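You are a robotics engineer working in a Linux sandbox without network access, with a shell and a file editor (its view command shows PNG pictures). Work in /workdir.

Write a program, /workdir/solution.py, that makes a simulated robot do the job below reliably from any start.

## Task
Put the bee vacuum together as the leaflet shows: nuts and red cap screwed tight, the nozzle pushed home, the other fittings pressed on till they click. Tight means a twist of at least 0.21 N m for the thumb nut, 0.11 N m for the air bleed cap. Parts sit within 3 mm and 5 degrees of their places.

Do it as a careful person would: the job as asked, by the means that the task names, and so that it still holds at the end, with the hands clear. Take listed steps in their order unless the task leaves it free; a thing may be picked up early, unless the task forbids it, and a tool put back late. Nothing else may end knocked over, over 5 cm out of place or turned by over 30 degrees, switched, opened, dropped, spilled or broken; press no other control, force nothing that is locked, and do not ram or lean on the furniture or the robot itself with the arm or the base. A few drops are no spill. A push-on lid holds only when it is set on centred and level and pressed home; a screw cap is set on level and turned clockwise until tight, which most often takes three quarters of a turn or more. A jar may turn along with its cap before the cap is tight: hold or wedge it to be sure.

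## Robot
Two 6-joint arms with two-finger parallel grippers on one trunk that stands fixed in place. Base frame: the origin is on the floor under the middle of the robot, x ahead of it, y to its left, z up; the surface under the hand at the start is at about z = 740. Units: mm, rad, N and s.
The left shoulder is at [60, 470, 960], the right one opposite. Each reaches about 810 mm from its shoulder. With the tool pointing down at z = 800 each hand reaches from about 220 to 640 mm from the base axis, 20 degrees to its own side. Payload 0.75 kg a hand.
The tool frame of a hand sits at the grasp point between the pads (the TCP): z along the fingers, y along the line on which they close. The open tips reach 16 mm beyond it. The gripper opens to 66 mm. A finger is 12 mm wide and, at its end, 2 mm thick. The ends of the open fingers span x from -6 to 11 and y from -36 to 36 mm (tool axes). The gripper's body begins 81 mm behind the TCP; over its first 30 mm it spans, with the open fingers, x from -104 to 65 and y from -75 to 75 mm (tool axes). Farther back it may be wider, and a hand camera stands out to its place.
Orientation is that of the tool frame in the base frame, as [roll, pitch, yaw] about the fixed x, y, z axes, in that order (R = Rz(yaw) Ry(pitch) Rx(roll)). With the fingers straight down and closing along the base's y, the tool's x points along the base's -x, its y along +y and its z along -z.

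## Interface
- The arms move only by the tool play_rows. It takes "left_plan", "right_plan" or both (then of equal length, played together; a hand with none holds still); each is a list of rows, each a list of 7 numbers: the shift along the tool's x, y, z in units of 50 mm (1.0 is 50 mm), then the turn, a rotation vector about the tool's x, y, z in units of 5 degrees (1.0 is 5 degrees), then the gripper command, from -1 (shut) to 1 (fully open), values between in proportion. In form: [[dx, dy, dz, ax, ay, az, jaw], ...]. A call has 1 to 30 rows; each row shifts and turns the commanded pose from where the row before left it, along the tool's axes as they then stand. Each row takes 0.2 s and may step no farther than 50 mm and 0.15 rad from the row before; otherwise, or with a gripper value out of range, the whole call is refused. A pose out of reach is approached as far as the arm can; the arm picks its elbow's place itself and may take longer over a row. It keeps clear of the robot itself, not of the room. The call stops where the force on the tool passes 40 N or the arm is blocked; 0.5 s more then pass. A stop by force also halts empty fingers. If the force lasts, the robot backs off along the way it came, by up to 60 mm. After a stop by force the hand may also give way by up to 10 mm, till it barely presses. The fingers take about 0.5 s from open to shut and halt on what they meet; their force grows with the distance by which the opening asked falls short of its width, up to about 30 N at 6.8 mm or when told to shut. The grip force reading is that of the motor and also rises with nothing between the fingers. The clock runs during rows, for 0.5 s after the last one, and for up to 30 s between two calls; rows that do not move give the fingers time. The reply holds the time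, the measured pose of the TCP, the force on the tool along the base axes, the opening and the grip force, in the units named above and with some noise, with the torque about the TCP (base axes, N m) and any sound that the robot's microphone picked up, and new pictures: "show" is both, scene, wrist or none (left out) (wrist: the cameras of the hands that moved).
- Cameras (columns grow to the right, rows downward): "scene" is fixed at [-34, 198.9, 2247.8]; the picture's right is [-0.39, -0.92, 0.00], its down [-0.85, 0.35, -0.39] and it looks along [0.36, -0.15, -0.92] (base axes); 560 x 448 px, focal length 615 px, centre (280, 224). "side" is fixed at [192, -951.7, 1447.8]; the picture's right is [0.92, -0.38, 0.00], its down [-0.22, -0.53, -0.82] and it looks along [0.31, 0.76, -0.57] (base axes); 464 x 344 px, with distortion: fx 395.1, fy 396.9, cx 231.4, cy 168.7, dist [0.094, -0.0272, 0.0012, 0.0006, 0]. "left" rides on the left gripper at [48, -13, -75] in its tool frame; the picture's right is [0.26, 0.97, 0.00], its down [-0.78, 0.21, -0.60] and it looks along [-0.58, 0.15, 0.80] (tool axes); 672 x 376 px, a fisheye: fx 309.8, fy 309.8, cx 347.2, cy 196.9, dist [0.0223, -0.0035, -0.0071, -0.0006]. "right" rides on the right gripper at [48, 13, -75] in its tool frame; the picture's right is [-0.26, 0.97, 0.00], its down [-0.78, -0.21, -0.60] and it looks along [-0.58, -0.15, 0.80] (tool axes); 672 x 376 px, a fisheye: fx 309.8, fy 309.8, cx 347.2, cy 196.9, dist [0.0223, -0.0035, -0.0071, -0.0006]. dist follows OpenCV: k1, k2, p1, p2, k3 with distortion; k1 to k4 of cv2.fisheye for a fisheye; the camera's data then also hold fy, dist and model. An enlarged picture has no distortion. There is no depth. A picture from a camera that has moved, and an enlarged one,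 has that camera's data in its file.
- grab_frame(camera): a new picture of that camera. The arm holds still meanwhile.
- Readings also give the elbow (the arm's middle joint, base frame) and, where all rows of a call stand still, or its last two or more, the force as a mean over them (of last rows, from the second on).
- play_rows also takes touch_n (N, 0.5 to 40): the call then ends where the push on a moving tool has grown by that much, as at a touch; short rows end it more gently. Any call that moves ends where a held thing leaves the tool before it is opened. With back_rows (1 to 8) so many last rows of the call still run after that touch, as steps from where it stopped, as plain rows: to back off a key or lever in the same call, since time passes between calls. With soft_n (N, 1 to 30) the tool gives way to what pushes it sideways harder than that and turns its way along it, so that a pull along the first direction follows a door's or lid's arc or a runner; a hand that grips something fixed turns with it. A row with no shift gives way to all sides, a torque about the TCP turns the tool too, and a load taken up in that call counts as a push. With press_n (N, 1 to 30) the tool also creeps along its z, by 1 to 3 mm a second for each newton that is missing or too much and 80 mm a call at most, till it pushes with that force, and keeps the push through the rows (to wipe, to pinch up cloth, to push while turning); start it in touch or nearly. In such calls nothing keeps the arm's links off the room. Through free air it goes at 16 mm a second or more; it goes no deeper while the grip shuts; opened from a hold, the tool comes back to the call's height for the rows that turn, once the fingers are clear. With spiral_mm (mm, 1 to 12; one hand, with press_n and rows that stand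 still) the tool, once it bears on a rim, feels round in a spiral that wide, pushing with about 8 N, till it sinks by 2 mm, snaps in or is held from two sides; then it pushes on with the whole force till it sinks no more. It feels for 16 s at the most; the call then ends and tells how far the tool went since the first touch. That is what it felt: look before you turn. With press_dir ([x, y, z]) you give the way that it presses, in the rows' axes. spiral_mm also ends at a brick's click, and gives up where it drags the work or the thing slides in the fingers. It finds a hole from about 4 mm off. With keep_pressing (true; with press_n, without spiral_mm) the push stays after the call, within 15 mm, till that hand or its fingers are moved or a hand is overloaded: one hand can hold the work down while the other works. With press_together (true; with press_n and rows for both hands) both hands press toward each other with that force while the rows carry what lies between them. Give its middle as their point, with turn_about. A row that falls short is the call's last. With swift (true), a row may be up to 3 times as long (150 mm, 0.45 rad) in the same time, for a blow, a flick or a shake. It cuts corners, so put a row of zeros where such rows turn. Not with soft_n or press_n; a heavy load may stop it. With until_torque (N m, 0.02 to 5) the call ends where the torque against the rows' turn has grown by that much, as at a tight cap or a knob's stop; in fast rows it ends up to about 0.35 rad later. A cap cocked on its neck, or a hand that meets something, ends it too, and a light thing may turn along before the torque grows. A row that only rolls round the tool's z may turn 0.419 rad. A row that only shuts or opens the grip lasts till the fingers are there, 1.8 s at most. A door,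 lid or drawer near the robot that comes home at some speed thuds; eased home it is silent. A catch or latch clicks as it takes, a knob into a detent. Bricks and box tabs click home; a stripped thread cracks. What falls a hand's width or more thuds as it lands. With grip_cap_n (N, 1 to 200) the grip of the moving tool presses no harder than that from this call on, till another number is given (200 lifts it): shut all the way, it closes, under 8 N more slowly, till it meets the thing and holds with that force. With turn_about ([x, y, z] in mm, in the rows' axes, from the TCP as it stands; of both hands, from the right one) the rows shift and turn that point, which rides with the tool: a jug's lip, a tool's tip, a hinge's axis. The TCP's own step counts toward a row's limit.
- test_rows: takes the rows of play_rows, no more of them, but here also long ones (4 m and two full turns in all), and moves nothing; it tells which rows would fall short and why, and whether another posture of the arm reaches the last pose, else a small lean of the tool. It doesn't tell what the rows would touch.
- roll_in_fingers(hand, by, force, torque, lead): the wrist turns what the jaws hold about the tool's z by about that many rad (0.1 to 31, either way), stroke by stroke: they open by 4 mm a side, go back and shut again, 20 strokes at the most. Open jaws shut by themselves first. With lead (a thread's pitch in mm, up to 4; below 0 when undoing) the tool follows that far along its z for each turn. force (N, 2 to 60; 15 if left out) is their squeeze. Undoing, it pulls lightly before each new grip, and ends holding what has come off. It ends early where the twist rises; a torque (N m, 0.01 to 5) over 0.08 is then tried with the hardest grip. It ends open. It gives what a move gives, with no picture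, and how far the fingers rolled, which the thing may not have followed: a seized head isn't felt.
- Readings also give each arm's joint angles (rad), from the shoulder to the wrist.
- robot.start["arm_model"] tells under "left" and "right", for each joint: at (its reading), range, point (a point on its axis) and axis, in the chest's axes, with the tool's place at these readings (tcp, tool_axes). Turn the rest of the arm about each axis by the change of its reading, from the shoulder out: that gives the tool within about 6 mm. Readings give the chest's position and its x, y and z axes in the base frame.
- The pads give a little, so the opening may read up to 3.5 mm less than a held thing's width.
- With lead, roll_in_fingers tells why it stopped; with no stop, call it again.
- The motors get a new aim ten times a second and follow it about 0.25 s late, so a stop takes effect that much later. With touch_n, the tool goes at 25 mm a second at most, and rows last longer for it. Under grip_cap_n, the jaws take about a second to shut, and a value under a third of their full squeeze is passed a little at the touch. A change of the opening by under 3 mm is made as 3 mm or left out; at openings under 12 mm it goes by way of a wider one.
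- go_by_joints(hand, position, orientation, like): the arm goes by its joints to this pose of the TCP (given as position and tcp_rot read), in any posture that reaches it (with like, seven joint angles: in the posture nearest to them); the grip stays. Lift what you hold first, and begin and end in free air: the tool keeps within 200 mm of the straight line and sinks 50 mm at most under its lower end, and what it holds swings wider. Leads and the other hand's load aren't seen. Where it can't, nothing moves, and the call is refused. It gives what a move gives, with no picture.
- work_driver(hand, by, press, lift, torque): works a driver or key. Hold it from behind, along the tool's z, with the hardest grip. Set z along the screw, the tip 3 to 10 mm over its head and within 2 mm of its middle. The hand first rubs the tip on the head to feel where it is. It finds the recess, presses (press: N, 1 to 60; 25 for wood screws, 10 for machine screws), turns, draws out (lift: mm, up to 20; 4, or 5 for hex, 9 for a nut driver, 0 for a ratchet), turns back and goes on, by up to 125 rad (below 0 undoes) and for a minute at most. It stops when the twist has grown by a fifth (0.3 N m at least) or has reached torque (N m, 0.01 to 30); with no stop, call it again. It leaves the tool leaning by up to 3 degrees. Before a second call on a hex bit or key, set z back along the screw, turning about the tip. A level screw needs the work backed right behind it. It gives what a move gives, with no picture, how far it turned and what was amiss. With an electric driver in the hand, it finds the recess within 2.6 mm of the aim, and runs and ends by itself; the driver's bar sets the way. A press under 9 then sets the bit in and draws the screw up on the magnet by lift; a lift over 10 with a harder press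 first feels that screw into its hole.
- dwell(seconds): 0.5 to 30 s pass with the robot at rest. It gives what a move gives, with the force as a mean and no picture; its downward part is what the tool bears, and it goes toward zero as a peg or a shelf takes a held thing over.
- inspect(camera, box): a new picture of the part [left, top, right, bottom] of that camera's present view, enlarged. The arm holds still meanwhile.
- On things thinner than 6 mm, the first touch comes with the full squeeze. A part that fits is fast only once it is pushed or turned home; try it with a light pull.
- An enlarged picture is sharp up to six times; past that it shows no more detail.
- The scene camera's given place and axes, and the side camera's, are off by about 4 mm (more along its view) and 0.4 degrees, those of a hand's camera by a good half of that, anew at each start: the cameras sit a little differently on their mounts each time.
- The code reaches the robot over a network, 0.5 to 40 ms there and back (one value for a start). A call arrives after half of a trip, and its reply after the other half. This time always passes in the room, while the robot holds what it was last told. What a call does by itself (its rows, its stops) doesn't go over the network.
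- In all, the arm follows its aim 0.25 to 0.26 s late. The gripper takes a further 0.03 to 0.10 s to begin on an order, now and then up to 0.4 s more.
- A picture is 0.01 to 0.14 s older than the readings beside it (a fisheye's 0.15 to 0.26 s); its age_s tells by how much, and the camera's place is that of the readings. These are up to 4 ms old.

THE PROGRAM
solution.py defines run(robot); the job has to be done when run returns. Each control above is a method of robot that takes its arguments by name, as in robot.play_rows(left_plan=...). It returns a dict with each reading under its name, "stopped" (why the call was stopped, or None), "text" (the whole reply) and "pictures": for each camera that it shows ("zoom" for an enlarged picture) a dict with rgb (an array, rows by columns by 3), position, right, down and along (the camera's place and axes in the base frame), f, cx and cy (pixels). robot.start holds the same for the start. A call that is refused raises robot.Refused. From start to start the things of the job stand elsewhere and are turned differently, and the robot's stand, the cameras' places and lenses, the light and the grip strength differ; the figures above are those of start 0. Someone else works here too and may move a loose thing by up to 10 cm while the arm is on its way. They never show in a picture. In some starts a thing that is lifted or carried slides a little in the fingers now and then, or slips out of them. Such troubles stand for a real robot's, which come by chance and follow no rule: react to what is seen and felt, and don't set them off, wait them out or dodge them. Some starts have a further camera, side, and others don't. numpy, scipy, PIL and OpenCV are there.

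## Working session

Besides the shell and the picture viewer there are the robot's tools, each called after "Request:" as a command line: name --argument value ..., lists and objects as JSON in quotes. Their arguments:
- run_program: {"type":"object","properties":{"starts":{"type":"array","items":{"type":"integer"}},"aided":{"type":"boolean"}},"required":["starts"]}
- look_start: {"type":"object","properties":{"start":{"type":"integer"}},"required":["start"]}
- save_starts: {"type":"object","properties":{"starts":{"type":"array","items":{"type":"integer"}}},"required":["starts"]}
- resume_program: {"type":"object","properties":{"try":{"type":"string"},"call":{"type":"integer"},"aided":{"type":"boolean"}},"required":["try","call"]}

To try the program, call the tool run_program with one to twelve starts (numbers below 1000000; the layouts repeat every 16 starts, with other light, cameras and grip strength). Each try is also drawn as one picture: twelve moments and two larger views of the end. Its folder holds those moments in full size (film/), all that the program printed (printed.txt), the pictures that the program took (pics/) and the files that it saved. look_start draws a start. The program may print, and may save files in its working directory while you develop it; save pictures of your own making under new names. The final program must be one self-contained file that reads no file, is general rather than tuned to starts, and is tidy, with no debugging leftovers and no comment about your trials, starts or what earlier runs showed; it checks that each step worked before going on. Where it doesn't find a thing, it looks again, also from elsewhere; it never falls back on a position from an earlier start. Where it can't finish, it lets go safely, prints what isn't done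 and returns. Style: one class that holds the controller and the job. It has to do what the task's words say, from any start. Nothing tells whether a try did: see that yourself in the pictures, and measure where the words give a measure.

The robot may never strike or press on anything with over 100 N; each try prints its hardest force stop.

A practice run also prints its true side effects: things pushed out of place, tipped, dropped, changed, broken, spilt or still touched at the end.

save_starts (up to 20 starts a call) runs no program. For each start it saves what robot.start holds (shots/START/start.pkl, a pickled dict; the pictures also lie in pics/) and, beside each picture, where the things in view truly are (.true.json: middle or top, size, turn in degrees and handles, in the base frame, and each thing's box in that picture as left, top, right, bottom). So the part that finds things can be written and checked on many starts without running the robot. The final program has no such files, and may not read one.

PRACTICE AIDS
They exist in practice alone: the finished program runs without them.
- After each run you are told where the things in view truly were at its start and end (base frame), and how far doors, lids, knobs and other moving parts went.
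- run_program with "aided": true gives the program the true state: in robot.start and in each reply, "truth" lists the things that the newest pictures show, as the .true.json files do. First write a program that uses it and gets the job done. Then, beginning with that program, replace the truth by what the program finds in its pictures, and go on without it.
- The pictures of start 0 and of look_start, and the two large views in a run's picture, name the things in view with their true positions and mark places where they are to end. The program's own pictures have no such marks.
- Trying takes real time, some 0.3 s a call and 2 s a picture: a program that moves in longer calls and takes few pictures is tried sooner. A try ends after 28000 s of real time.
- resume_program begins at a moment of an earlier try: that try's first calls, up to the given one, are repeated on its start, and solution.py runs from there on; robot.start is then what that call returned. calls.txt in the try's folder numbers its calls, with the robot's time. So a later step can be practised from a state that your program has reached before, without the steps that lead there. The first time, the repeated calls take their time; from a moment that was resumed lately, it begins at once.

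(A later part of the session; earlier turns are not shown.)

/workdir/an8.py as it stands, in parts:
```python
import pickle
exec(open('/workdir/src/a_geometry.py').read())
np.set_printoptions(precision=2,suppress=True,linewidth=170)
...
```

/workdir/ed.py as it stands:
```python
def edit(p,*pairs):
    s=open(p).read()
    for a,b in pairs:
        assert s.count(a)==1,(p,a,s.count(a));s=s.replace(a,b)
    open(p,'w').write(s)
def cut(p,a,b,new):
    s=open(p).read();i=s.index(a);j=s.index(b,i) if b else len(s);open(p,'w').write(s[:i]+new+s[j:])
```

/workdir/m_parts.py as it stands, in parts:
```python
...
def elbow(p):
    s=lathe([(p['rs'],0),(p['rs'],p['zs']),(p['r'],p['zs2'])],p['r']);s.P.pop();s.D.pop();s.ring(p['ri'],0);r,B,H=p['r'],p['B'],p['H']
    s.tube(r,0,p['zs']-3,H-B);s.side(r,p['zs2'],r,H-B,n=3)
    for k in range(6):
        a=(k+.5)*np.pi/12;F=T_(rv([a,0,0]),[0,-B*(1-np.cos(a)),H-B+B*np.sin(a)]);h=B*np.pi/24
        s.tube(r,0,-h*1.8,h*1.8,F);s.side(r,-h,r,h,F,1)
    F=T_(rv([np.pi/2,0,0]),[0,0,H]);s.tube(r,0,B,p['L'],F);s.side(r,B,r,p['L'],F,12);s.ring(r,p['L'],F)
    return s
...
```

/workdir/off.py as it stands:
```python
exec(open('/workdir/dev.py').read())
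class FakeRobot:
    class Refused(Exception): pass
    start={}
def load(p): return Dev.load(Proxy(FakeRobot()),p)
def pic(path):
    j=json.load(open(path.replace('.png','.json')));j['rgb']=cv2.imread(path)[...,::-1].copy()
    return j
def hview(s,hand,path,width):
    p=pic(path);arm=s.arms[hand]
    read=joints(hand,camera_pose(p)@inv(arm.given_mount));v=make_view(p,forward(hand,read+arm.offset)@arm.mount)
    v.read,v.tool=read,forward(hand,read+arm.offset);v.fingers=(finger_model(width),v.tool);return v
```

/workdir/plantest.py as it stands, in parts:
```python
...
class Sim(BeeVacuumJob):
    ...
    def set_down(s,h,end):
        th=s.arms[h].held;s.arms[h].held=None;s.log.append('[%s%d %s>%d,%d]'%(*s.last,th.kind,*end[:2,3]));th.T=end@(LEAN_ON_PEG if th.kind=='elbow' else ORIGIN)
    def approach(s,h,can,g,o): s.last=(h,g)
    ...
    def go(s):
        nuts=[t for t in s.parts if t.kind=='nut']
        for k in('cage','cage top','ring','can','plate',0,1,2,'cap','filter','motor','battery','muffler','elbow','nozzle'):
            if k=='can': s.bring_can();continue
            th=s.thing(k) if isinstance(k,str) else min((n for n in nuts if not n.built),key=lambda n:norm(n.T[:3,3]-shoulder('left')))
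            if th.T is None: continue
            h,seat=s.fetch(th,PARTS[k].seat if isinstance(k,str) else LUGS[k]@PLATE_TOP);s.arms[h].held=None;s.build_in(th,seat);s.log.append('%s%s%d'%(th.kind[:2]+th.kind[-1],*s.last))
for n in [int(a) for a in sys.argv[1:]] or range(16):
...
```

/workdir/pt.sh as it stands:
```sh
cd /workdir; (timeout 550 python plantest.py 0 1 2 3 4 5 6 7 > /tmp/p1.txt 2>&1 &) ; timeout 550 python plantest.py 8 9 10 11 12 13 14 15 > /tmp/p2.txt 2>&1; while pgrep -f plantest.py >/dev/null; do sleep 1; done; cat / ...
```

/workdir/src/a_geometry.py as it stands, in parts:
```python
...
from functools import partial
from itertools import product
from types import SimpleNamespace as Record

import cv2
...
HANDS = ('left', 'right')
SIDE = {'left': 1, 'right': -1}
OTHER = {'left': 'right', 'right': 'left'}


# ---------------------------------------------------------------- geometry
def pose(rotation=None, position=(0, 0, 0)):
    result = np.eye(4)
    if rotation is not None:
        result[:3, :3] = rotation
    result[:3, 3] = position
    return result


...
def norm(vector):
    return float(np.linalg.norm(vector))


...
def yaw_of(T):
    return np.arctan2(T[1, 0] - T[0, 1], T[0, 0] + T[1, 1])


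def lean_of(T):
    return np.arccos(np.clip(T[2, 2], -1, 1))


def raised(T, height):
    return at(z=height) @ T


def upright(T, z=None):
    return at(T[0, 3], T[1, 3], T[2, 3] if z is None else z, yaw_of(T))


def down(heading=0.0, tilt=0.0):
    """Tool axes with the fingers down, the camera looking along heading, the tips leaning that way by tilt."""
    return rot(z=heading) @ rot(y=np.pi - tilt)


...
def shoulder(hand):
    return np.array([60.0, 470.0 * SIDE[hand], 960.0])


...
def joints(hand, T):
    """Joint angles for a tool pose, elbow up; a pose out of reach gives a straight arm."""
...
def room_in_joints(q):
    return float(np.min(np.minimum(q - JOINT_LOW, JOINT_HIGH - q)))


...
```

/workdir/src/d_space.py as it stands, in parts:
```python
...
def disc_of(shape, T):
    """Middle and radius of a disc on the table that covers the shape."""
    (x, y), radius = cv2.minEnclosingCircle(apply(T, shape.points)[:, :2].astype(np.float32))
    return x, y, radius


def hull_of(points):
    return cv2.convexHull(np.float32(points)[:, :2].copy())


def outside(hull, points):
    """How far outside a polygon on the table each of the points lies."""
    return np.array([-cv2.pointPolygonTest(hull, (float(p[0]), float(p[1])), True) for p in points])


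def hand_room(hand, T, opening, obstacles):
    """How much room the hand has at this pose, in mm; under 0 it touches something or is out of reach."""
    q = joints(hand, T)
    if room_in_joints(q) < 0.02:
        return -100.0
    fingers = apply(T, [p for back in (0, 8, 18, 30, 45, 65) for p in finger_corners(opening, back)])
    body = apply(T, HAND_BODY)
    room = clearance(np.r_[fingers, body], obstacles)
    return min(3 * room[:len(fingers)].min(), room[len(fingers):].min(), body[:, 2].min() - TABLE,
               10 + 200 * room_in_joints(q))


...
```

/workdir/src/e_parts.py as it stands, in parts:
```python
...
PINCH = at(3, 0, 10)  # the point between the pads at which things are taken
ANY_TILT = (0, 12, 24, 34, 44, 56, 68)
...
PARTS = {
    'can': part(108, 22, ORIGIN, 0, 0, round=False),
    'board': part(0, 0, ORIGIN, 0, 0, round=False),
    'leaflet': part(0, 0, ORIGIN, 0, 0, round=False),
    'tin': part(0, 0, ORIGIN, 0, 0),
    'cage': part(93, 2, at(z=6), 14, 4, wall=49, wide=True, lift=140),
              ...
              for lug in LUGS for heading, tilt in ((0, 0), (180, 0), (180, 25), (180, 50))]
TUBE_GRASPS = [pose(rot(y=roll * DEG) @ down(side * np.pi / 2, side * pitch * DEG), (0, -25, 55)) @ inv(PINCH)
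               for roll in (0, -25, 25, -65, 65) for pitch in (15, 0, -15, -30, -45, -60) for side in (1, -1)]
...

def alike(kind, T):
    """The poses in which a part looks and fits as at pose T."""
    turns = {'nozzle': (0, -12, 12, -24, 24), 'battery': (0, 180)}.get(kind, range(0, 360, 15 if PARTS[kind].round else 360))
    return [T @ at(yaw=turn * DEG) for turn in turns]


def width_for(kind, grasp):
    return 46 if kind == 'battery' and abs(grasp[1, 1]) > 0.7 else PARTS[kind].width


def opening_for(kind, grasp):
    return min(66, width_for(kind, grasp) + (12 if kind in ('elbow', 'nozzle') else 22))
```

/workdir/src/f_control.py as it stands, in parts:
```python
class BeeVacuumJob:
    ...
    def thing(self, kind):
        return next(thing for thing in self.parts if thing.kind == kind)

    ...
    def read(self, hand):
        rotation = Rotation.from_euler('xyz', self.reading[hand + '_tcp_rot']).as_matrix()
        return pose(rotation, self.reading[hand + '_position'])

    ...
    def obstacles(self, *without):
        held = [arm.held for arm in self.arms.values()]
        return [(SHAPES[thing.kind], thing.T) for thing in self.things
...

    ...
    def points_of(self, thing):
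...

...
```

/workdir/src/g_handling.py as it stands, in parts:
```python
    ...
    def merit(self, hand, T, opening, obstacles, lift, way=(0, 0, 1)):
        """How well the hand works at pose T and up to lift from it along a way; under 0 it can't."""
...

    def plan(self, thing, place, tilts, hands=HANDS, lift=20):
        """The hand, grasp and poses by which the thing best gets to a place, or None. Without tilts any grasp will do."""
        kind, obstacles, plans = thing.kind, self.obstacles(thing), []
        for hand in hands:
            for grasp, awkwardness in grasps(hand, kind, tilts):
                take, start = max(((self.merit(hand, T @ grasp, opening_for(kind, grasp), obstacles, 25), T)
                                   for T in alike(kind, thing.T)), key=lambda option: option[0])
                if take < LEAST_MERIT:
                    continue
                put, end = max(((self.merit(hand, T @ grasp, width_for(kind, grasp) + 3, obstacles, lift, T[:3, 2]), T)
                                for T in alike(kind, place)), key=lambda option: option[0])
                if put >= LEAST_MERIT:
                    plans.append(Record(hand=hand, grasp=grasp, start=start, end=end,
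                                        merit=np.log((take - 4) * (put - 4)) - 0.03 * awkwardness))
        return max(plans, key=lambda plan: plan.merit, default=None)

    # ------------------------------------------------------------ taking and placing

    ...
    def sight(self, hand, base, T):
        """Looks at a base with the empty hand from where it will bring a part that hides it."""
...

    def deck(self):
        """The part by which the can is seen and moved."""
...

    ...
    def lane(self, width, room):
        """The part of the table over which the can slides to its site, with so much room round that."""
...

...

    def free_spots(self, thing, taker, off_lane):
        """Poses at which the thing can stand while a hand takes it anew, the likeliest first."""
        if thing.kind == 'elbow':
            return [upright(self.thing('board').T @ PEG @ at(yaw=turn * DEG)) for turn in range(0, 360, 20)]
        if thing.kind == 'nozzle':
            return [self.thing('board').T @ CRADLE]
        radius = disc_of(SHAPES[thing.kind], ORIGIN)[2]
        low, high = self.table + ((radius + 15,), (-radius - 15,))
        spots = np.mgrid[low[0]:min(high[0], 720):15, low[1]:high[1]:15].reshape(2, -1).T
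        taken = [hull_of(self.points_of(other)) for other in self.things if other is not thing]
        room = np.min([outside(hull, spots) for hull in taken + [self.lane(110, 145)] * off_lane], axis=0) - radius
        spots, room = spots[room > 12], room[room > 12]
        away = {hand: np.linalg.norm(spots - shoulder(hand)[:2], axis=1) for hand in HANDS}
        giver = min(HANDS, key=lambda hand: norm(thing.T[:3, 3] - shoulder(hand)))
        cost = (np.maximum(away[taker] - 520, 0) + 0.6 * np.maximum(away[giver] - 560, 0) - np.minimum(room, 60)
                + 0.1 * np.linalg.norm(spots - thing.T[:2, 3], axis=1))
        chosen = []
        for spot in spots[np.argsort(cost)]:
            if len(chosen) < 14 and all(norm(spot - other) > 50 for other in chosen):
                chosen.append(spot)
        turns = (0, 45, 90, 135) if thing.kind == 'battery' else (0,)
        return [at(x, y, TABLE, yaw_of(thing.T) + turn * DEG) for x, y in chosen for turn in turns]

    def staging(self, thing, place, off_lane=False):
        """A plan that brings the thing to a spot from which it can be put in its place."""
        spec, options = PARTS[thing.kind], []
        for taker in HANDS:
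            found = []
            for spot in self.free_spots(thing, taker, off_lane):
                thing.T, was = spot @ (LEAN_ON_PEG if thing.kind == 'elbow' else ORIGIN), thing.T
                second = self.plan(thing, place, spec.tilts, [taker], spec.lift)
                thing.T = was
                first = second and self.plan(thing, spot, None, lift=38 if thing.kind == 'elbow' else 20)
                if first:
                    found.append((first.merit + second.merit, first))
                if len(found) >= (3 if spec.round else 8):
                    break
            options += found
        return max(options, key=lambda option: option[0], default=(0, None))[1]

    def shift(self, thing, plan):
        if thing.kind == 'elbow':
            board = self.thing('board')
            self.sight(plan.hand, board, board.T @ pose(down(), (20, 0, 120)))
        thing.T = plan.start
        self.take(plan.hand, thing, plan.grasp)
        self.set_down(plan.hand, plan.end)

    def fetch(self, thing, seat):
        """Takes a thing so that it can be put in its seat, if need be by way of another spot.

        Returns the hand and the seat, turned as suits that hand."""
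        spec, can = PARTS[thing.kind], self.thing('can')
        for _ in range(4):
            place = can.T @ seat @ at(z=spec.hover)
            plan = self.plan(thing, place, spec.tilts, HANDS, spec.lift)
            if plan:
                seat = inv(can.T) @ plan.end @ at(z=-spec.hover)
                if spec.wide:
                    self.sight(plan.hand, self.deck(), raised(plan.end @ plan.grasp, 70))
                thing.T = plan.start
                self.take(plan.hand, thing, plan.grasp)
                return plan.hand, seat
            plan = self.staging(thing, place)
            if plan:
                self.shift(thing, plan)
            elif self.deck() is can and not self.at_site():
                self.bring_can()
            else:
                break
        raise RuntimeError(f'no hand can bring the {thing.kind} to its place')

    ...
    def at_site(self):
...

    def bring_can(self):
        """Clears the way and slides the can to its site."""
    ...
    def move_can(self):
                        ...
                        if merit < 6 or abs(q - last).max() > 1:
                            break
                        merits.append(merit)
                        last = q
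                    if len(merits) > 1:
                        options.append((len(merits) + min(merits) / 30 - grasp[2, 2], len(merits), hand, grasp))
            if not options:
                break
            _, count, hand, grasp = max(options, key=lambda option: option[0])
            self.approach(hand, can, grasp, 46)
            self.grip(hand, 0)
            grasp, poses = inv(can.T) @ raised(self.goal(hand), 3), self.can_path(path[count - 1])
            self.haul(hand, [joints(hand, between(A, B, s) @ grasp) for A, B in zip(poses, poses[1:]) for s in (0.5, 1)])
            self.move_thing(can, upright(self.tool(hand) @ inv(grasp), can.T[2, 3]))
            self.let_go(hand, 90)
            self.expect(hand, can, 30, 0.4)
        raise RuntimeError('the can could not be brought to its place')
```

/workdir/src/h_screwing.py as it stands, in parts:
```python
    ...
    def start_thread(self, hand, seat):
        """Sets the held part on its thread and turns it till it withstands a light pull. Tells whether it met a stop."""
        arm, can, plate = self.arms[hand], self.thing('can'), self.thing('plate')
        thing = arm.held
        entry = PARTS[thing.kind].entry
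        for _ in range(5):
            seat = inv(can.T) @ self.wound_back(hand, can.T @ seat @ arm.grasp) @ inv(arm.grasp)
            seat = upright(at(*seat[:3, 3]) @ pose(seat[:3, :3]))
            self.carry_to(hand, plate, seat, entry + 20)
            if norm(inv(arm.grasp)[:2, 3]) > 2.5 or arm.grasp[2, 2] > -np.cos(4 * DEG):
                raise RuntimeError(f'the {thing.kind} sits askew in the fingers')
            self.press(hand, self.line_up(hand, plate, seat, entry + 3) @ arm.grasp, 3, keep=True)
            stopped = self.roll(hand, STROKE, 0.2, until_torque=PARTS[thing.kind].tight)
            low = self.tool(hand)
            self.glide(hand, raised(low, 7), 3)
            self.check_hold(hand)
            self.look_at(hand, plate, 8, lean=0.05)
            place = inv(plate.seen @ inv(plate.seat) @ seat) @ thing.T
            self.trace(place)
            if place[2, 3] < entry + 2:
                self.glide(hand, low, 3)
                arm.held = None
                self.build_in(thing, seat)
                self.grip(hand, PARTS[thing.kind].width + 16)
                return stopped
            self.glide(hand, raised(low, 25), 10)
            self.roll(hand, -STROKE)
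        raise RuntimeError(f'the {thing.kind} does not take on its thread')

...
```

```bash
cd /workdir; python - <<'E'
exec(open('ed.py').read())
cut('src/e_parts.py',"TUBE_GRASPS = ","def alike(",'''TUBE_GRASPS = [pose(rot(y=roll * DEG) @ down(side * np.pi / 2, side * pitch * DEG), (0, -25, 55)) @ inv(PINCH) @ at(z=-2)
               for roll in (0, -25, 25, -75, 75, -99, 99) for pitch in (15, 0, -15, -30, -45, -60) for side in (1, -1)]


def grasps(hand, kind, tilts):
    """Tool poses, in a part's axes, that take it with the fingers leaning by one of the tilts, each with its awkwardness.

    Without tilts: all that will do for shifting it, also those that are askew or short of its middle."""
    spec, result = PARTS[kind], []
    if kind == 'elbow' and not tilts:
        return [(grasp, 0) for grasp in TUBE_GRASPS]
    ways = product(tilts, [0], [0]) if tilts else product(ANY_TILT, (0, -15, 15) if kind == 'battery' else [0], (0, 10))
    for tilt, askew, short in ways:
        lean = tilt * DEG
        if short and (tilt < 40 or spec.width < 30 or kind == 'nozzle'):
            continue
        if kind == 'elbow':  # by its upright leg, with the hand over the tube, it can be pressed on in one go
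            poses = [pose(down(-np.pi / 2, -lean), (0, -1, spec.pinch))]
        elif kind == 'nozzle':
            poses = [pose(CRADLE[:3, :3].T @ down(0, lean), (0, 0, spec.pinch))]
        else:
            point = (-short, -SIDE[hand] * spec.wall, spec.pinch - 6 + 6 * np.cos(lean) + 5.5 * np.sin(lean))
            headings = [0] if spec.round else (0, 90) if kind == 'battery' else range(0, 360, 15)
            poses = [at(yaw=(heading + askew) * DEG) @ pose(down(0, lean), point) for heading in headings]
        pinch = at(0.5, 0, 10) if spec.tight and not tilt else PINCH
        result += [(T @ inv(pinch), tilt + 6 * abs(askew) + 5 * short) for T in poses]
    return result


''')
edit('src/d_space.py',("""    return min(3 * room[:len(fingers)].min(), room[len(fingers):].min(), body[:, 2].min() - TABLE,
               10 + 200 * room_in_joints(q))""","""    return min(3 * room[:len(fingers)].min(), room[len(fingers):].min(), body[:, 2].min() - TABLE,
               5 * (fingers[:, 2].min() - TABLE), 10 + 200 * room_in_joints(q))"""))
cut('src/g_handling.py',"    def free_spots(","    def staging(",'''    def free_spots(self, thing, taker, off_lane=False):
        """Places on the table where there is room for the thing and the taker may reach it, the likeliest first."""
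        radius = disc_of(SHAPES[thing.kind], ORIGIN)[2] * (2 if thing.kind == 'elbow' else 1)
        low, high = self.table + ((radius + 15,), (-radius - 15,))
        spots = np.mgrid[low[0]:min(high[0], 720):15, low[1]:high[1]:15].reshape(2, -1).T
        taken = [hull_of(self.points_of(other)) for other in self.things if other is not thing]
        room = np.min([outside(hull, spots) for hull in taken + [self.lane(110, 145)] * off_lane], axis=0) - radius
        spots, room = spots[room > 12], room[room > 12]
        away = {hand: np.linalg.norm(spots - shoulder(hand)[:2], axis=1) for hand in HANDS}
        giver = min(HANDS, key=lambda hand: norm(thing.T[:3, 3] - shoulder(hand)))
        cost = (np.maximum(abs(away[taker] - 450) - 70, 0) + 0.6 * np.maximum(away[giver] - 560, 0) - np.minimum(room, 60)
                + 0.1 * np.linalg.norm(spots - thing.T[:2, 3], axis=1))
        chosen = []
        for spot in spots[np.argsort(cost)]:
            if len(chosen) < 14 and all(norm(spot - other) > 50 for other in chosen):
                chosen.append(spot)
        return chosen

    def stands(self, thing, taker, off_lane):
        """Poses at which the thing can stand while a hand takes it anew."""
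        if thing.kind == 'elbow':
            return [upright(self.thing('board').T @ PEG @ at(yaw=turn * DEG)) for turn in range(0, 360, 20)]
        if thing.kind == 'nozzle':
            return [self.thing('board').T @ CRADLE]
        turns = (0, 45, 90, 135) if thing.kind == 'battery' else (0,)
        return [at(x, y, TABLE, yaw_of(thing.T) + turn * DEG) for x, y in self.free_spots(thing, taker, off_lane) for turn in turns]

    def turning(self, elbow):
        """A plan that lays the elbow down in a free spot, with its bend towards the arm that is nearest to the peg."""
        hand = min(HANDS, key=lambda hand: norm(self.thing('board').T[:3, 3] - shoulder(hand)))
        for x, y in self.free_spots(elbow, hand):
            wanted = np.arctan2(*(shoulder(hand)[:2] - (x, y))[::-1]) - np.arctan2(elbow.T[1, 2], elbow.T[0, 2])
            for turn in (0, 0.5, -0.5, 1, -1):
                plan = self.plan(elbow, pose(rot(z=wanted + turn) @ elbow.T[:3, :3], (x, y, elbow.T[2, 3])), None)
                if plan:
                    return plan
        return None

''')
edit('src/g_handling.py',("for spot in self.free_spots(thing, taker, off_lane):\n                thing.T, was","for spot in self.stands(thing, taker, off_lane):\n                thing.T, was"),
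("""            plan = self.staging(thing, place)
            if plan:""","""            plan = self.staging(thing, place) or (thing.kind == 'elbow' and self.turning(thing))
            if plan:"""),
("""        if thing.kind == 'elbow':
            board = self.thing('board')
            self.sight(""","""        if thing.kind == 'elbow' and lean_of(plan.end) < 0.2:
            board = self.thing('board')
            self.sight("""))
edit('plantest.py',("th.T=end@(LEAN_ON_PEG if th.kind=='elbow' else ORIGIN)","th.T=end@(LEAN_ON_PEG if th.kind=='elbow' and lean_of(end)<.2 else ORIGIN)"),
("s.log.append('%s%s%d'%(th.kind[:2]+th.kind[-1],*s.last))","s.log.append('%s%s%d'%(th.kind[:2]+th.kind[-1],*s.last)+('/%d'%(np.arccos(-(s.thing('can').T@seat@s.arms[h].grasp)[2,2])/DEG) if k in('elbow','nozzle') else ''))"))
E
bash pt.sh
```

```text
0 21s [L34 cage>366,-158] caeR0 capL24 rigL0 pulll pleR34 nutL0 nutL0 nutL0 capL0 firL0 [R0 motor>298,-61] morL0 [L44 battery>553,313] bayL0 [R0 muffler>294,-80] murL12 [R5 elbow>552,-477] elwR47/40 noeR0/24
1 29s [R44 cage>362,-705] caeR0 [L12 cage top>332,-75] capR0 rigR0 [L0 filter>451,388] [L0 nut>551,337] [L0 nut>536,427] pullr pleR34 nutL0 nutL0 nutL0 [L34 cap>551,323] capL0 firL0 [R0 motor>339,-68] morL12 bayR34 [R12 muffler>304,-88] murL12 [R9 elbow>563,-577] elwR47/40 noeR0/24
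2 12s caeL24 capL12 rigL0 pulll pleR34 nutL0 nutL0 [L12 nut>579,459] nutL0 capL0 firL0 FAIL no hand can bring the motor to its place
3 29s [R44 cage>574,-386] caeR0 [L24 cage top>304,-131] capR0 rigR0 [L0 cap>538,327] [L0 nut>493,372] [L0 nut>538,252] [L0 nut>478,282] pullr pleR34 nutL0 nutL0 nutL0 capL0 firL0 [R0 motor>311,-49] morL0 bayR34 [R24 muffler>321,-38] murL0 [R8 elbow>562,-631] elwR47/40 noeR0/24
4 22s [L34 cage>450,21] caeR12 capL24 rigL24 [L0 nut>533,269] pullr pleR34 nutL0 nutL0 [L12 nut>473,389] nutL0 capL0 firL0 [R12 motor>322,-61] morL12 bayR34 [R0 muffler>287,-66] murL0 [R7 elbow>560,-535] elwR47/40 noeR0/24
5 15s caeL0 capL0 rigL0 [L0 nut>212,-25] pulll pleR34 nutL0 nutL0 [L12 nut>542,304] nutL0 capL0 firL0 morL24 bayR34 [R0 muffler>190,13] murL0 [R7 elbow>510,-288] elwR47/40 noeR0/24
6 24s caeL24 capL24 rigL0 [R0 nut>210,-23] pulll pleR34 nutL0 nutL0 nutL0 capL0 firL0 [R0 motor>224,-55] morL0 [R0 battery>224,35] bayL0 [R0 muffler>249,-14] murL0 [R38 elbow>472,-440] elwR47/40 noeR0/24
7 26s [L0 cage>418,15] caeR0 [L12 cage top>448,60] capR24 rigR0 [L0 nut>501,444] pulll pleR34 nutL0 nutL0 nutL0 capL0 firL0 [R12 motor>305,-37] morL0 [R12 battery>260,-6] bayL0 [R0 muffler>255,-11] murL0 [R37 elbow>502,-541] elwR47/40 noeR0/24
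8 28s [R56 cage>585,-479] caeR0 [L12 cage top>315,-59] capR0 rigR0 [L0 filter>465,360] pullr pleR34 nutL0 nutL0 nutL0 [L12 cap>535,295] capL0 firL0 [R0 motor>292,-82] morL12 bayR34 [R0 muffler>288,-71] murL0 [R22 elbow>556,-587] elwR47/40 noeR0/24
9 18s caeL0 capL12 rigL0 pulll [R0 plate>342,-108] pleL24 nutL0 nutL0 nutL0 capL0 firL0 morL24 bayL12 [R0 muffler>254,-1] murL0 [R0 elbow>328,-108] [R0 elbow>328,-108] [R0 elbow>328,-108] [R0 elbow>328,-108] FAIL no hand can bring the elbow to its place
10 21s caeL24 capL24 rigL0 [L12 nut>526,274] pulll pleR34 nutL0 nutL0 nutL0 capL0 firL12 [R0 motor>254,-12] morL0 [R24 battery>255,-11] bayL0 [R12 muffler>265,-1] murL0 [R7 elbow>509,-474] elwR47/40 noeR0/24
11 16s [L56 cage>455,387] caeL0 capL12 rigL0 pulll pleR34 nutL0 nutL0 [L24 nut>554,305] nutL0 capL0 firL0 [L44 motor>552,304] morL0 bayR34 [R12 muffler>308,-60] murL0 [R5 elbow>569,-383] elwR47/40 noeR0/24
12 21s [L34 cage>265,-138] caeR0 capL24 rigL0 pulll pleR34 nutL0 nutL0 nutL0 capL0 firL0 [R24 motor>257,-11] morL0 [R12 battery>257,-11] bayL0 [R0 muffler>237,-46] murL0 [R31 elbow>510,-485] elwR47/40 noeR0/24
13 19s [L34 cage>269,-165] caeR0 capL24 rigL0 [L0 nut>533,263] pulll pleR34 nutL0 nutL0 nutL0 capL0 firL0 [R12 motor>261,-8] morL0 bayR34 [R0 muffler>242,-12] murL0 [R23 elbow>504,-496] elwR39/31 noeR0/24
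14 18s [L24 cage>365,-8] caeR0 [L34 cage top>365,-8] capR0 rigR24 [L24 nut>523,209] pullr pleR34 nutL0 nutL0 nutL0 capL0 firL0 [R44 motor>342,-61] morL12 bayR34 [R12 muffler>337,-111] murL24 [R7 elbow>610,-535] elwR47/40 noeR0/24
15 21s [L44 cage>315,-203] caeR0 [L56 cage top>315,-203] capR0 rigR24 [L0 filter>539,380] [L12 nut>278,-60] [L0 nut>443,404] pullr pleR34 nutL0 nutL0 nutL0 capL0 firL0 morL24 bayR34 [R24 muffler>317,-51] murL0 [R37 elbow>560,-535] elwR47/40 noeR0/24
```

```bash
cd /workdir; cat > /tmp/t.py <<'E'
import sys
src=open('/workdir/plantest.py').read().split("for n in [int(a)")[0];exec(src)
for n,k in ((2,'motor'),(9,'elbow')):
    s=Sim(n)
    if n==9: s.turning=lambda e:None
    try: s.go()
    except RuntimeError: pass
    th=s.thing(k);ob=s.obstacles(th);print(n,k,th.T[:3,3].round(),yaw_of(th.T)/DEG,lean_of(th.T)/DEG)
    for h in HANDS:
        res=[]
        for i,(g,t) in enumerate(grasps(h,k,None)):
            for T in alike(k,th.T):
                P=T@g;o=opening_for(k,g)
                rs=[hand_room(h,Q,o,ob) for Q in(P,raised(P,25),P@at(z=-45))]
                if max(rs)>-100: res.append((round(min(rs),1),i,t,np.round(rs,1).tolist(),joints(h,P).round(2).tolist()))
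        res.sort(key=lambda r:-r[0]);print(h,len(res),*res[:6],sep='\n   ')
print(th.T[:3,:3].round(2))
for i,g in enumerate(TUBE_GRASPS):
    if i//12 in(3,4):
        m=[(round(s.merit('right',P@g,31,ob,38),1),j*20) for j,P in enumerate(s.stands(th,'right',False))]
        m=[a for a in m if a[0]>4.5]
        if m: print(i,m)
ok=[]
for j,P in enumerate(s.stands(th,'right',False)):
    th.T=P@LEAN_ON_PEG
    if s.plan(th,SITE@PLATE_TOP,PARTS['elbow'].tilts,['right'],42): ok.append(j*20)
print(ok)
E
python /tmp/t.py
```

```text
2 motor [657.   2. 740.] -1.9088027714765297 0.02414053828718351
left
   19
   (-100.0, 4, 44, [-100.0, -100.0, 35.1], [-0.63, 1.4, 0.2, -0.18, 0.8, 0.27])
   (-100.0, 4, 44, [-100.0, -100.0, 36.9], [-0.69, 1.4, 0.2, 0.13, 0.79, -0.19])
   (-100.0, 4, 44, [-100.0, -100.0, 14.8], [-0.75, 1.4, 0.2, 0.41, 0.87, -0.61])
   (-100.0, 5, 94, [-100.0, -100.0, 23.6], [-0.56, 1.4, 0.2, -0.45, 0.9, 0.68])
   (-100.0, 5, 94, [-100.0, -100.0, 40.0], [-0.63, 1.4, 0.2, -0.19, 0.8, 0.27])
   (-100.0, 5, 94, [-100.0, -100.0, 40.0], [-0.69, 1.4, 0.2, 0.13, 0.79, -0.19])
right
   18
   (14.6, 7, 106, [14.6, 25.0, 17.6], [0.73, 1.2, 0.72, -0.66, 0.32, 0.77])
   (-100.0, 4, 44, [-100.0, -100.0, 29.7], [0.71, 1.4, 0.2, -0.21, 0.8, 0.31])
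   (-100.0, 4, 44, [-100.0, -100.0, 33.7], [0.65, 1.4, 0.2, 0.1, 0.78, -0.14])
   (-100.0, 5, 94, [-100.0, -100.0, 40.0], [0.71, 1.4, 0.2, -0.22, 0.8, 0.31])
   (-100.0, 5, 94, [-100.0, -100.0, 40.0], [0.65, 1.4, 0.2, 0.1, 0.78, -0.15])
   (-100.0, 5, 94, [-100.0, -100.0, 16.5], [0.59, 1.4, 0.2, 0.39, 0.86, -0.58])
9 elbow [ 535. -326.  763.] -150.50109117785394 98.76412971486617
left
   0
right
   10
   (np.float64(21.5), 73, 0, [21.5, 40.0, 40.0], [0.47, 0.91, 1.15, -0.29, 1.09, -1.48])
   (np.float64(20.1), 72, 0, [20.1, 40.0, 40.0], [0.45, 0.91, 1.14, -0.29, 1.09, 1.65])
   (np.float64(19.8), 75, 0, [19.8, 40.0, 40.0], [0.36, 0.91, 1.11, 0.0, 1.12, -1.72])
   (np.float64(18.5), 77, 0, [18.5, 40.0, 40.0], [0.27, 0.97, 1.02, 0.27, 1.23, -1.92])
   (np.float64(18.3), 74, 0, [18.3, 40.0, 40.0], [0.35, 0.92, 1.1, 0.0, 1.12, 1.41])
   (np.float64(17.7), 79, 0, [17.7, 37.5, 40.0], [0.18, 1.07, 0.89, 0.5, 1.39, -2.05])
[[ 0.13  0.49  0.86]
 [ 0.07 -0.87  0.49]
 [ 0.99 -0.   -0.15]]
36 [(np.float64(6.2), 60), (np.float64(6.4), 80), (np.float64(7.9), 280)]
37 [(np.float64(7.0), 60), (np.float64(7.6), 80), (np.float64(6.7), 280)]
38 [(np.float64(7.1), 80), (np.float64(7.4), 100), (np.float64(9.2), 300)]
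39 [(np.float64(8.3), 80), (np.float64(9.2), 100), (np.float64(7.6), 300)]
40 [(np.float64(6.0), 80), (np.float64(6.3), 100), (np.float64(6.5), 120), (np.float64(8.1), 300), (np.float64(7.6), 320)]
41 [(np.float64(6.6), 80), (np.float64(7.3), 100), (np.float64(7.9), 120), (np.float64(6.8), 300), (np.float64(5.8), 320)]
42 [(np.float64(4.9), 100), (np.float64(5.0), 120), (np.float64(5.1), 140), (np.float64(5.7), 320)]
43 [(np.float64(5.3), 100), (np.float64(5.6), 120), (np.float64(5.9), 140), (np.float64(5.3), 320)]
48 [(np.float64(6.5), 140), (np.float64(6.3), 160), (np.float64(7.1), 280), (np.float64(7.8), 300)]
49 [(np.float64(7.8), 140), (np.float64(7.1), 160), (np.float64(6.3), 280), (np.float64(6.6), 300)]
50 [(np.float64(7.4), 120), (np.float64(7.2), 140), (np.float64(8.0), 260), (np.float64(9.0), 280), (np.float64(9.7), 300)]
51 [(np.float64(9.4), 120), (np.float64(8.6), 140), (np.float64(5.1), 160), (np.float64(7.1), 260), (np.float64(7.5), 280), (np.float64(7.8), 300)]
52 [(np.float64(6.5), 100), (np.float64(6.3), 120), (np.float64(5.0), 140), (np.float64(6.7), 240), (np.float64(7.4), 260), (np.float64(8.0), 280)]
53 [(np.float64(8.0), 100), (np.float64(7.5), 120), (np.float64(6.8), 140), (np.float64(6.2), 240), (np.float64(6.5), 260), (np.float64(6.7), 280)]
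54 [(np.float64(5.0), 100), (np.float64(4.9), 120), (np.float64(5.1), 220), (np.float64(5.4), 240), (np.float64(5.6), 260)]
55 [(np.float64(5.7), 100), (np.float64(5.4), 120), (np.float64(5.0), 220), (np.float64(5.2), 240), (np.float64(5.3), 260)]
[0, 20, 40, 180, 200, 220, 240, 260, 320, 340]
```

```bash
cd /workdir; python - <<'E'
exec(open('ed.py').read())
edit('src/e_parts.py',("else [0], (0, 10))","else [0], (0, 7, 13))"))
cut('src/g_handling.py',"    def free_spots(","    def shift(",'''    def free_spots(self, thing, giver, taker, off_lane=False):
        """Places on the table where there is room for the thing and both hands may reach it, the likeliest first."""
        radius = disc_of(SHAPES[thing.kind], ORIGIN)[2] * (2 if thing.kind == 'elbow' else 1)
        low, high = self.table + ((radius + 15,), (-radius - 15,))
        spots = np.mgrid[low[0]:min(high[0], 720):15, low[1]:high[1]:15].reshape(2, -1).T
        taken = [hull_of(self.points_of(other)) for other in self.things if other is not thing]
        room = np.min([outside(hull, spots) for hull in taken + [self.lane(110, 145)] * off_lane], axis=0) - radius
        spots, room = spots[room > 12], room[room > 12]
        away = {hand: np.linalg.norm(spots - shoulder(hand)[:2], axis=1) for hand in HANDS}
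        cost = (np.maximum(abs(away[taker] - 450) - 70, 0) + 0.6 * np.maximum(away[giver] - 560, 0) - np.minimum(room, 60)
                + 0.1 * np.linalg.norm(spots - thing.T[:2, 3], axis=1))
        chosen = []
        for spot in spots[np.argsort(cost)]:
            if len(chosen) < 12 and all(norm(spot - other) > 50 for other in chosen):
                chosen.append(spot)
        return chosen

    def stands(self, thing, giver, taker, off_lane=False):
        """Poses at which the thing can stand while a hand takes it anew."""
        if thing.kind == 'elbow':
            return [upright(self.thing('board').T @ PEG @ at(yaw=turn * DEG)) for turn in range(0, 360, 20)]
        if thing.kind == 'nozzle':
            return [self.thing('board').T @ CRADLE]
        return [at(x, y, TABLE, yaw_of(thing.T) + turn * DEG) for x, y in self.free_spots(thing, giver, taker, off_lane)
                for turn in ((0, 45, 90, 135) if thing.kind == 'battery' else (0,))]

    def staging(self, thing, place, off_lane=False):
        """A plan that brings the thing to a spot from which it can be put in its place."""
        spec, options = PARTS[thing.kind], []
        takers = [hand for hand in HANDS if self.plan(thing, place, spec.tilts, [hand], spec.lift, place)]
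        givers = [hand for hand in HANDS if self.plan(thing, thing.T, None, [hand])]
        for giver, taker in product(givers, takers):
            enough = len(options) + (3 if spec.round else 8)
            for spot in self.stands(thing, giver, taker, off_lane):
                left = spot @ (LEAN_ON_PEG if thing.kind == 'elbow' else ORIGIN)
                second = len(options) < enough and self.plan(thing, place, spec.tilts, [taker], spec.lift, left)
                first = second and self.plan(thing, spot, None, [giver], 38 if thing.kind == 'elbow' else 20)
                if first:
                    options.append((first.merit + second.merit, first))
        return max(options, key=lambda option: option[0], default=(0, None))[1]

    def easing(self, thing):
        """A plan that brings the thing at least to where it is easier to take: the elbow with its bend towards the arm."""
        for hand in [hand for hand in HANDS if self.plan(thing, thing.T, None, [hand])]:
            choices = [self.stands(thing, hand, hand)]
            for x, y in self.free_spots(thing, hand, hand)[:4] if thing.kind == 'elbow' else ():
                wanted = np.arctan2(*(shoulder(hand)[:2] - (x, y))[::-1]) - np.arctan2(thing.T[1, 2], thing.T[0, 2])
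                choices.append([pose(rot(z=wanted + turn) @ thing.T[:3, :3], (x, y, thing.T[2, 3])) for turn in (0, 0.5, -0.5)])
            for ends in choices:
                plans = [plan for end in ends[:18] if (plan := self.plan(thing, end, None, [hand], 38))]
                if plans:
                    return max(plans, key=lambda plan: plan.merit)
        return None

''')
edit('src/g_handling.py',("""    def plan(self, thing, place, tilts, hands=HANDS, lift=20):
        \"\"\"The hand, grasp and poses by which the thing best gets to a place, or None. Without tilts any grasp will do.\"\"\"
""","""    def plan(self, thing, place, tilts, hands=HANDS, lift=20, origin=None):
        \"\"\"The hand, grasp and poses by which the thing best gets to a place, from where it is or from an origin; or None.\"\"\"
"""),
("for T in alike(kind, thing.T)), key=lambda option: option[0])","for T in alike(kind, thing.T if origin is None else origin)), key=lambda option: option[0])"),
("""        for _ in range(4):
            place = can.T @ seat""","""        for _ in range(5):
            place = can.T @ seat"""),
("""            plan = self.staging(thing, place) or (thing.kind == 'elbow' and self.turning(thing))
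            if plan:
                self.shift(thing, plan)
            elif self.deck() is can and not self.at_site():
                self.bring_can()
            else:
                break
""","""            plan = self.staging(thing, place)
            if not plan and self.deck() is can and not self.at_site():
                self.bring_can()
            elif plan := plan or self.easing(thing):
                self.shift(thing, plan)
            else:
                break
"""),
("takers = [hand for hand in HANDS if self.plan(thing, place, spec.tilts, [hand], spec.lift, place)]","takers = [hand for hand in HANDS if self.plan(thing, place, spec.tilts, [hand], spec.lift, raised(place, 15))]"))
E
bash pt.sh
```

```text
0 31s [L34 cage>366,-158] caeR0 capL24 rigL0 pulll pleR34 nutL0 nutL0 nutL0 capL0 firL0 [R0 motor>298,-61] morL0 [L44 battery>553,313] bayL0 [R0 muffler>294,-80] murL12 [R20 elbow>552,-477] [R8 elbow>552,-477] [R8 elbow>552,-477] [R8 elbow>552,-477] [R8 elbow>552,-477] FAIL no hand can bring the elbow to its place
1 35s [R44 cage>362,-705] caeR0 [L12 cage top>332,-75] capR0 rigR0 [L0 filter>451,388] [L0 nut>551,337] [L0 nut>536,427] pullr pleR34 nutL0 nutL0 nutL0 [L34 cap>551,323] capL0 firL0 [R0 motor>339,-68] morL12 bayR34 [R12 muffler>304,-88] murL12 [R22 elbow>563,-577] [R7 elbow>563,-577] [R8 elbow>563,-577] [R8 elbow>563,-577] [R8 elbow>563,-577] FAIL no hand can bring the elbow to its place
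2 13s caeL24 capL12 rigL0 pulll pleR34 nutL0 nutL0 [L12 nut>579,459] nutL0 capL0 firL0 [R56 motor>307,-51] morL0 bayR34 [R0 muffler>302,-86] murL12 [R7 elbow>558,-335] elwR47/40 noeR0/24
3 27s [R44 cage>574,-386] caeR0 [L24 cage top>304,-131] capR0 rigR0 [L0 cap>538,327] [L0 nut>493,372] [L0 nut>538,252] [L0 nut>478,282] pullr pleR34 nutL0 nutL0 nutL0 capL0 firL0 [R0 motor>311,-49] morL0 bayR34 [R24 muffler>321,-38] murL0 [R8 elbow>562,-631] elwR47/40 noeR0/24
4 31s [L34 cage>450,21] caeR12 capL24 rigL24 [L0 nut>533,269] pullr pleR34 nutL0 nutL0 [L12 nut>473,389] nutL0 capL0 firL0 [R12 motor>322,-61] morL12 bayR34 [R0 muffler>287,-66] murL0 [R7 elbow>560,-535] [R7 elbow>560,-535] [R7 elbow>560,-535] [R7 elbow>560,-535] [R7 elbow>560,-535] FAIL no hand can bring the elbow to its place
5 25s caeL0 capL0 rigL0 [L0 nut>212,-25] pulll pleR34 nutL0 nutL0 [L12 nut>542,304] nutL0 capL0 firL0 morL24 bayR34 [R0 muffler>190,13] murL0 [R22 elbow>510,-288] [R7 elbow>510,-288] [R7 elbow>510,-288] [R7 elbow>510,-288] [R7 elbow>510,-288] FAIL no hand can bring the elbow to its place
6 37s caeL24 capL24 rigL0 [R0 nut>210,-23] pulll pleR34 nutL0 nutL0 nutL0 capL0 firL0 [R0 motor>224,-55] morL0 [R0 battery>224,35] bayL0 [R0 muffler>249,-14] murL0 [R7 elbow>472,-440] [R8 elbow>472,-440] [R8 elbow>472,-440] [R8 elbow>472,-440] [R8 elbow>472,-440] FAIL no hand can bring the elbow to its place
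7 35s [L0 cage>418,15] caeR0 [L12 cage top>448,60] capR24 rigR0 [L0 nut>501,444] pulll pleR34 nutL0 nutL0 nutL0 capL0 firL0 [R12 motor>305,-37] morL0 [R12 battery>260,-6] bayL0 [R0 muffler>255,-11] murL0 [R7 elbow>502,-541] [R8 elbow>502,-541] [R8 elbow>502,-541] [R8 elbow>502,-541] [R8 elbow>502,-541] FAIL no hand can bring the elbow to its place
8 35s [R56 cage>585,-479] caeR0 [L12 cage top>315,-59] capR0 rigR0 [L0 filter>465,360] pullr pleR34 nutL0 nutL0 nutL0 [L12 cap>535,295] capL0 firL0 [R0 motor>292,-82] morL12 bayR34 [R0 muffler>288,-71] murL0 [R22 elbow>556,-587] [R8 elbow>556,-587] [R8 elbow>556,-587] [R8 elbow>556,-587] [R8 elbow>556,-587] FAIL no hand can bring the elbow to its place
9 26s caeL0 capL12 rigL0 pulll [R0 plate>342,-108] pleL24 nutL0 nutL0 nutL0 capL0 firL0 morL24 bayL12 [R0 muffler>254,-1] murL0 [R0 elbow>328,-108] [R24 elbow>514,-278] [R7 elbow>514,-278] [R7 elbow>514,-278] [R7 elbow>514,-278] FAIL no hand can bring the elbow to its place
10 37s caeL24 capL24 rigL0 [L12 nut>541,274] pulll pleR34 nutL0 nutL0 nutL0 capL0 firL12 [R0 motor>254,-12] morL0 [R24 battery>255,-11] bayL0 [R12 muffler>265,-1] murL0 [R12 elbow>509,-474] [R8 elbow>509,-474] [R8 elbow>509,-474] [R8 elbow>509,-474] [R8 elbow>509,-474] FAIL no hand can bring the elbow to its place
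11 22s [L56 cage>455,387] caeL0 capL12 rigL0 pulll pleR34 nutL0 nutL0 [L24 nut>554,305] nutL0 capL0 firL0 [L44 motor>552,304] morL0 bayR34 [R12 muffler>308,-60] murL0 [R20 elbow>569,-383] [R8 elbow>569,-383] [R8 elbow>569,-383] [R8 elbow>569,-383] [R8 elbow>569,-383] FAIL no hand can bring the elbow to its place
12 32s [L34 cage>265,-138] caeR0 capL24 rigL0 pulll pleR34 nutL0 nutL0 nutL0 capL0 firL0 [R24 motor>257,-11] morL0 [R12 battery>257,-11] bayL0 [R0 muffler>237,-46] murL0 [R31 elbow>510,-485] [R7 elbow>510,-485] [R7 elbow>510,-485] [R7 elbow>510,-485] [R7 elbow>510,-485] FAIL no hand can bring the elbow to its place
13 29s [L34 cage>269,-165] caeR0 capL24 rigL0 [L0 nut>533,263] pulll pleR34 nutL0 nutL0 nutL0 capL0 firL0 [R12 motor>261,-8] morL0 bayR34 [R0 muffler>242,-12] murL0 [R23 elbow>504,-496] [R8 elbow>504,-496] [R8 elbow>504,-496] [R8 elbow>504,-496] [R8 elbow>504,-496] FAIL no hand can bring the elbow to its place
14 16s [L24 cage>365,-8] caeR0 [L34 cage top>365,-8] capR0 rigR24 [L24 nut>448,449] pullr pleR34 nutL0 nutL0 nutL0 capL0 firL0 [R44 motor>342,-61] morL12 bayR34 [R12 muffler>337,-111] murL24 [R7 elbow>610,-535] elwR47/40 noeR0/24
15 26s [L44 cage>315,-203] caeR0 [L44 cage top>315,-203] capR0 rigR24 [L0 filter>539,380] [L12 nut>473,449] [L0 nut>458,389] pullr pleR34 nutL0 nutL0 nutL0 capL0 firL0 morL24 bayR34 [R24 muffler>317,-51] murL0 [R22 elbow>560,-535] [R7 elbow>560,-535] [R7 elbow>560,-535] [R7 elbow>560,-535] [R7 elbow>560,-535] FAIL no hand can bring the elbow to its place
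```

```bash
cd /workdir; python - <<'E'
exec(open('ed.py').read())
cut('src/g_handling.py',"    def plan(","    # ------------------------------------------------------------ taking and placing",'''    def taking(self, hand, thing, grasp, origin):
        """The best merit for taking the thing from an origin, and the pose alike to it that has this merit."""
        opening, obstacles = opening_for(thing.kind, grasp), self.obstacles(thing)
        return max(((self.merit(hand, T @ grasp, opening, obstacles, 25), T) for T in alike(thing.kind, origin)), key=FIRST)

    def putting(self, hand, thing, grasp, place, lift):
        """The same for putting it in a place, along its own axis unless it lies."""
        opening, obstacles = width_for(thing.kind, grasp) + 3, self.obstacles(thing)
        way = place[:3, 2] if thing.kind == 'nozzle' else (0, 0, 1)
        return max(((self.merit(hand, T @ grasp, opening, obstacles, lift, way), T) for T in alike(thing.kind, place)), key=FIRST)

    def plan(self, thing, place, tilts, hands=HANDS, lift=20, origin=None):
        """The hand, grasp and poses by which the thing best gets to a place, from where it is or from an origin; or None."""
        plans = []
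        for hand in hands:
            for grasp, awkwardness in grasps(hand, thing.kind, tilts):
                take, start = self.taking(hand, thing, grasp, thing.T if origin is None else origin)
                put, end = self.putting(hand, thing, grasp, place, lift) if take >= LEAST_MERIT else (0, None)
                if put >= LEAST_MERIT:
                    plans.append(Record(hand=hand, grasp=grasp, start=start, end=end,
                                        merit=np.log((take - 4) * (put - 4)) - 0.03 * awkwardness))
        return max(plans, key=lambda plan: plan.merit, default=None)

    def givers(self, thing):
        """The hands that can take the thing in some way."""
        return [hand for hand in HANDS
                if any(self.taking(hand, thing, grasp, thing.T)[0] >= LEAST_MERIT for grasp, _ in grasps(hand, thing.kind, None))]

    def takers(self, thing, place):
        """The hands that can fit the thing in its place."""
        spec = PARTS[thing.kind]
        return [hand for hand in HANDS if any(self.putting(hand, thing, grasp, place, spec.lift)[0] >= LEAST_MERIT
                                              for grasp, _ in grasps(hand, thing.kind, spec.tilts))]

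''')
edit('src/g_handling.py',("""        takers = [hand for hand in HANDS if self.plan(thing, place, spec.tilts, [hand], spec.lift, raised(place, 15))]
        givers = [hand for hand in HANDS if self.plan(thing, thing.T, None, [hand])]
        for giver, taker in product(givers, takers):""","""        for giver, taker in product(self.givers(thing), self.takers(thing, place)):"""),
("for hand in [hand for hand in HANDS if self.plan(thing, thing.T, None, [hand])]:","for hand in self.givers(thing):"),
("return max(options, key=lambda option: option[0], default=(0, None))[1]","return max(options, key=FIRST, default=(0, None))[1]"),
("_, count, hand, grasp = max(options, key=lambda option: option[0])","_, count, hand, grasp = max(options, key=FIRST)"))
edit('src/a_geometry.py',("from itertools import product\n","from itertools import product\nfrom operator import itemgetter\n"),("OTHER = {'left': 'right', 'right': 'left'}\n","OTHER = {'left': 'right', 'right': 'left'}\nFIRST = itemgetter(0)\n"))
E
bash pt.sh | sed 's/\(capL0 firL[0-9]*\)//; s/.*pull/../'
```

```text
..l pleR34 nutL0 nutL0 nutL0  [R0 motor>298,-61] morL0 [L44 battery>553,313] bayL0 [R0 muffler>294,-80] murL12 [R5 elbow>552,-477] elwR47/40 noeR0/24
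..r pleR34 nutL0 nutL0 nutL0 [L34 cap>551,323]  [R0 motor>339,-68] morL12 bayR34 [R12 muffler>304,-88] murL12 [R9 elbow>563,-577] elwR47/40 noeR0/24
..l pleR34 nutL0 nutL0 [L12 nut>579,459] nutL0  [R56 motor>307,-51] morL0 bayR34 [R0 muffler>302,-86] murL12 [R7 elbow>558,-335] elwR47/40 noeR0/24
..r pleR34 nutL0 nutL0 nutL0  [R0 motor>311,-49] morL0 bayR34 [R24 muffler>321,-38] murL0 [R8 elbow>562,-631] elwR47/40 noeR0/24
..r pleR34 nutL0 nutL0 [L12 nut>473,389] nutL0  [R12 motor>322,-61] morL12 bayR34 [R0 muffler>287,-66] murL0 [R7 elbow>560,-535] elwR47/40 noeR0/24
..l pleR34 nutL0 nutL0 [L12 nut>542,304] nutL0  morL24 bayR34 [R0 muffler>190,13] murL0 [R7 elbow>510,-288] elwR47/40 noeR0/24
..l pleR34 nutL0 nutL0 nutL0  [R0 motor>224,-55] morL0 [R0 battery>224,35] bayL0 [R0 muffler>249,-14] murL0 [R38 elbow>472,-440] elwR47/40 noeR0/24
..l pleR34 nutL0 nutL0 nutL0  [R12 motor>305,-37] morL0 [R12 battery>260,-6] bayL0 [R0 muffler>255,-11] murL0 [R37 elbow>502,-541] elwR47/40 noeR0/24
..r pleR34 nutL0 nutL0 nutL0 [L12 cap>535,295]  [R0 motor>292,-82] morL12 bayR34 [R0 muffler>288,-71] murL0 [R22 elbow>556,-587] elwR47/40 noeR0/24
..l [R0 plate>342,-108] pleL24 nutL0 nutL0 nutL0  morL24 bayL12 [R0 muffler>254,-1] murL0 [R0 elbow>328,-108] [R24 elbow>514,-278] elwR39/31 noeR0/24
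..l pleR34 nutL0 nutL0 nutL0  [R0 motor>254,-12] morL0 [R24 battery>255,-11] bayL0 [R12 muffler>265,-1] murL0 [R7 elbow>509,-474] elwR47/40 noeR0/24
..l pleR34 nutL0 nutL0 [L24 nut>554,305] nutL0  [L44 motor>552,304] morL0 bayR34 [R12 muffler>308,-60] murL0 [R5 elbow>569,-383] elwR47/40 noeR0/24
..l pleR34 nutL0 nutL0 nutL0  [R24 motor>257,-11] morL0 [R12 battery>257,-11] bayL0 [R0 muffler>237,-46] murL0 [R31 elbow>510,-485] elwR47/40 noeR0/24
..l pleR34 nutL0 nutL0 nutL0  [R12 motor>261,-8] morL0 bayR34 [R0 muffler>242,-12] murL0 [R23 elbow>504,-496] elwR39/31 noeR0/24
..r pleR34 nutL0 nutL0 nutL0  [R44 motor>342,-61] morL12 bayR34 [R12 muffler>337,-111] murL24 [R7 elbow>610,-535] elwR47/40 noeR0/24
..r pleR34 nutL0 nutL0 nutL0  morL24 bayR34 [R24 muffler>317,-51] murL0 [R37 elbow>560,-535] elwR47/40 noeR0/24
```

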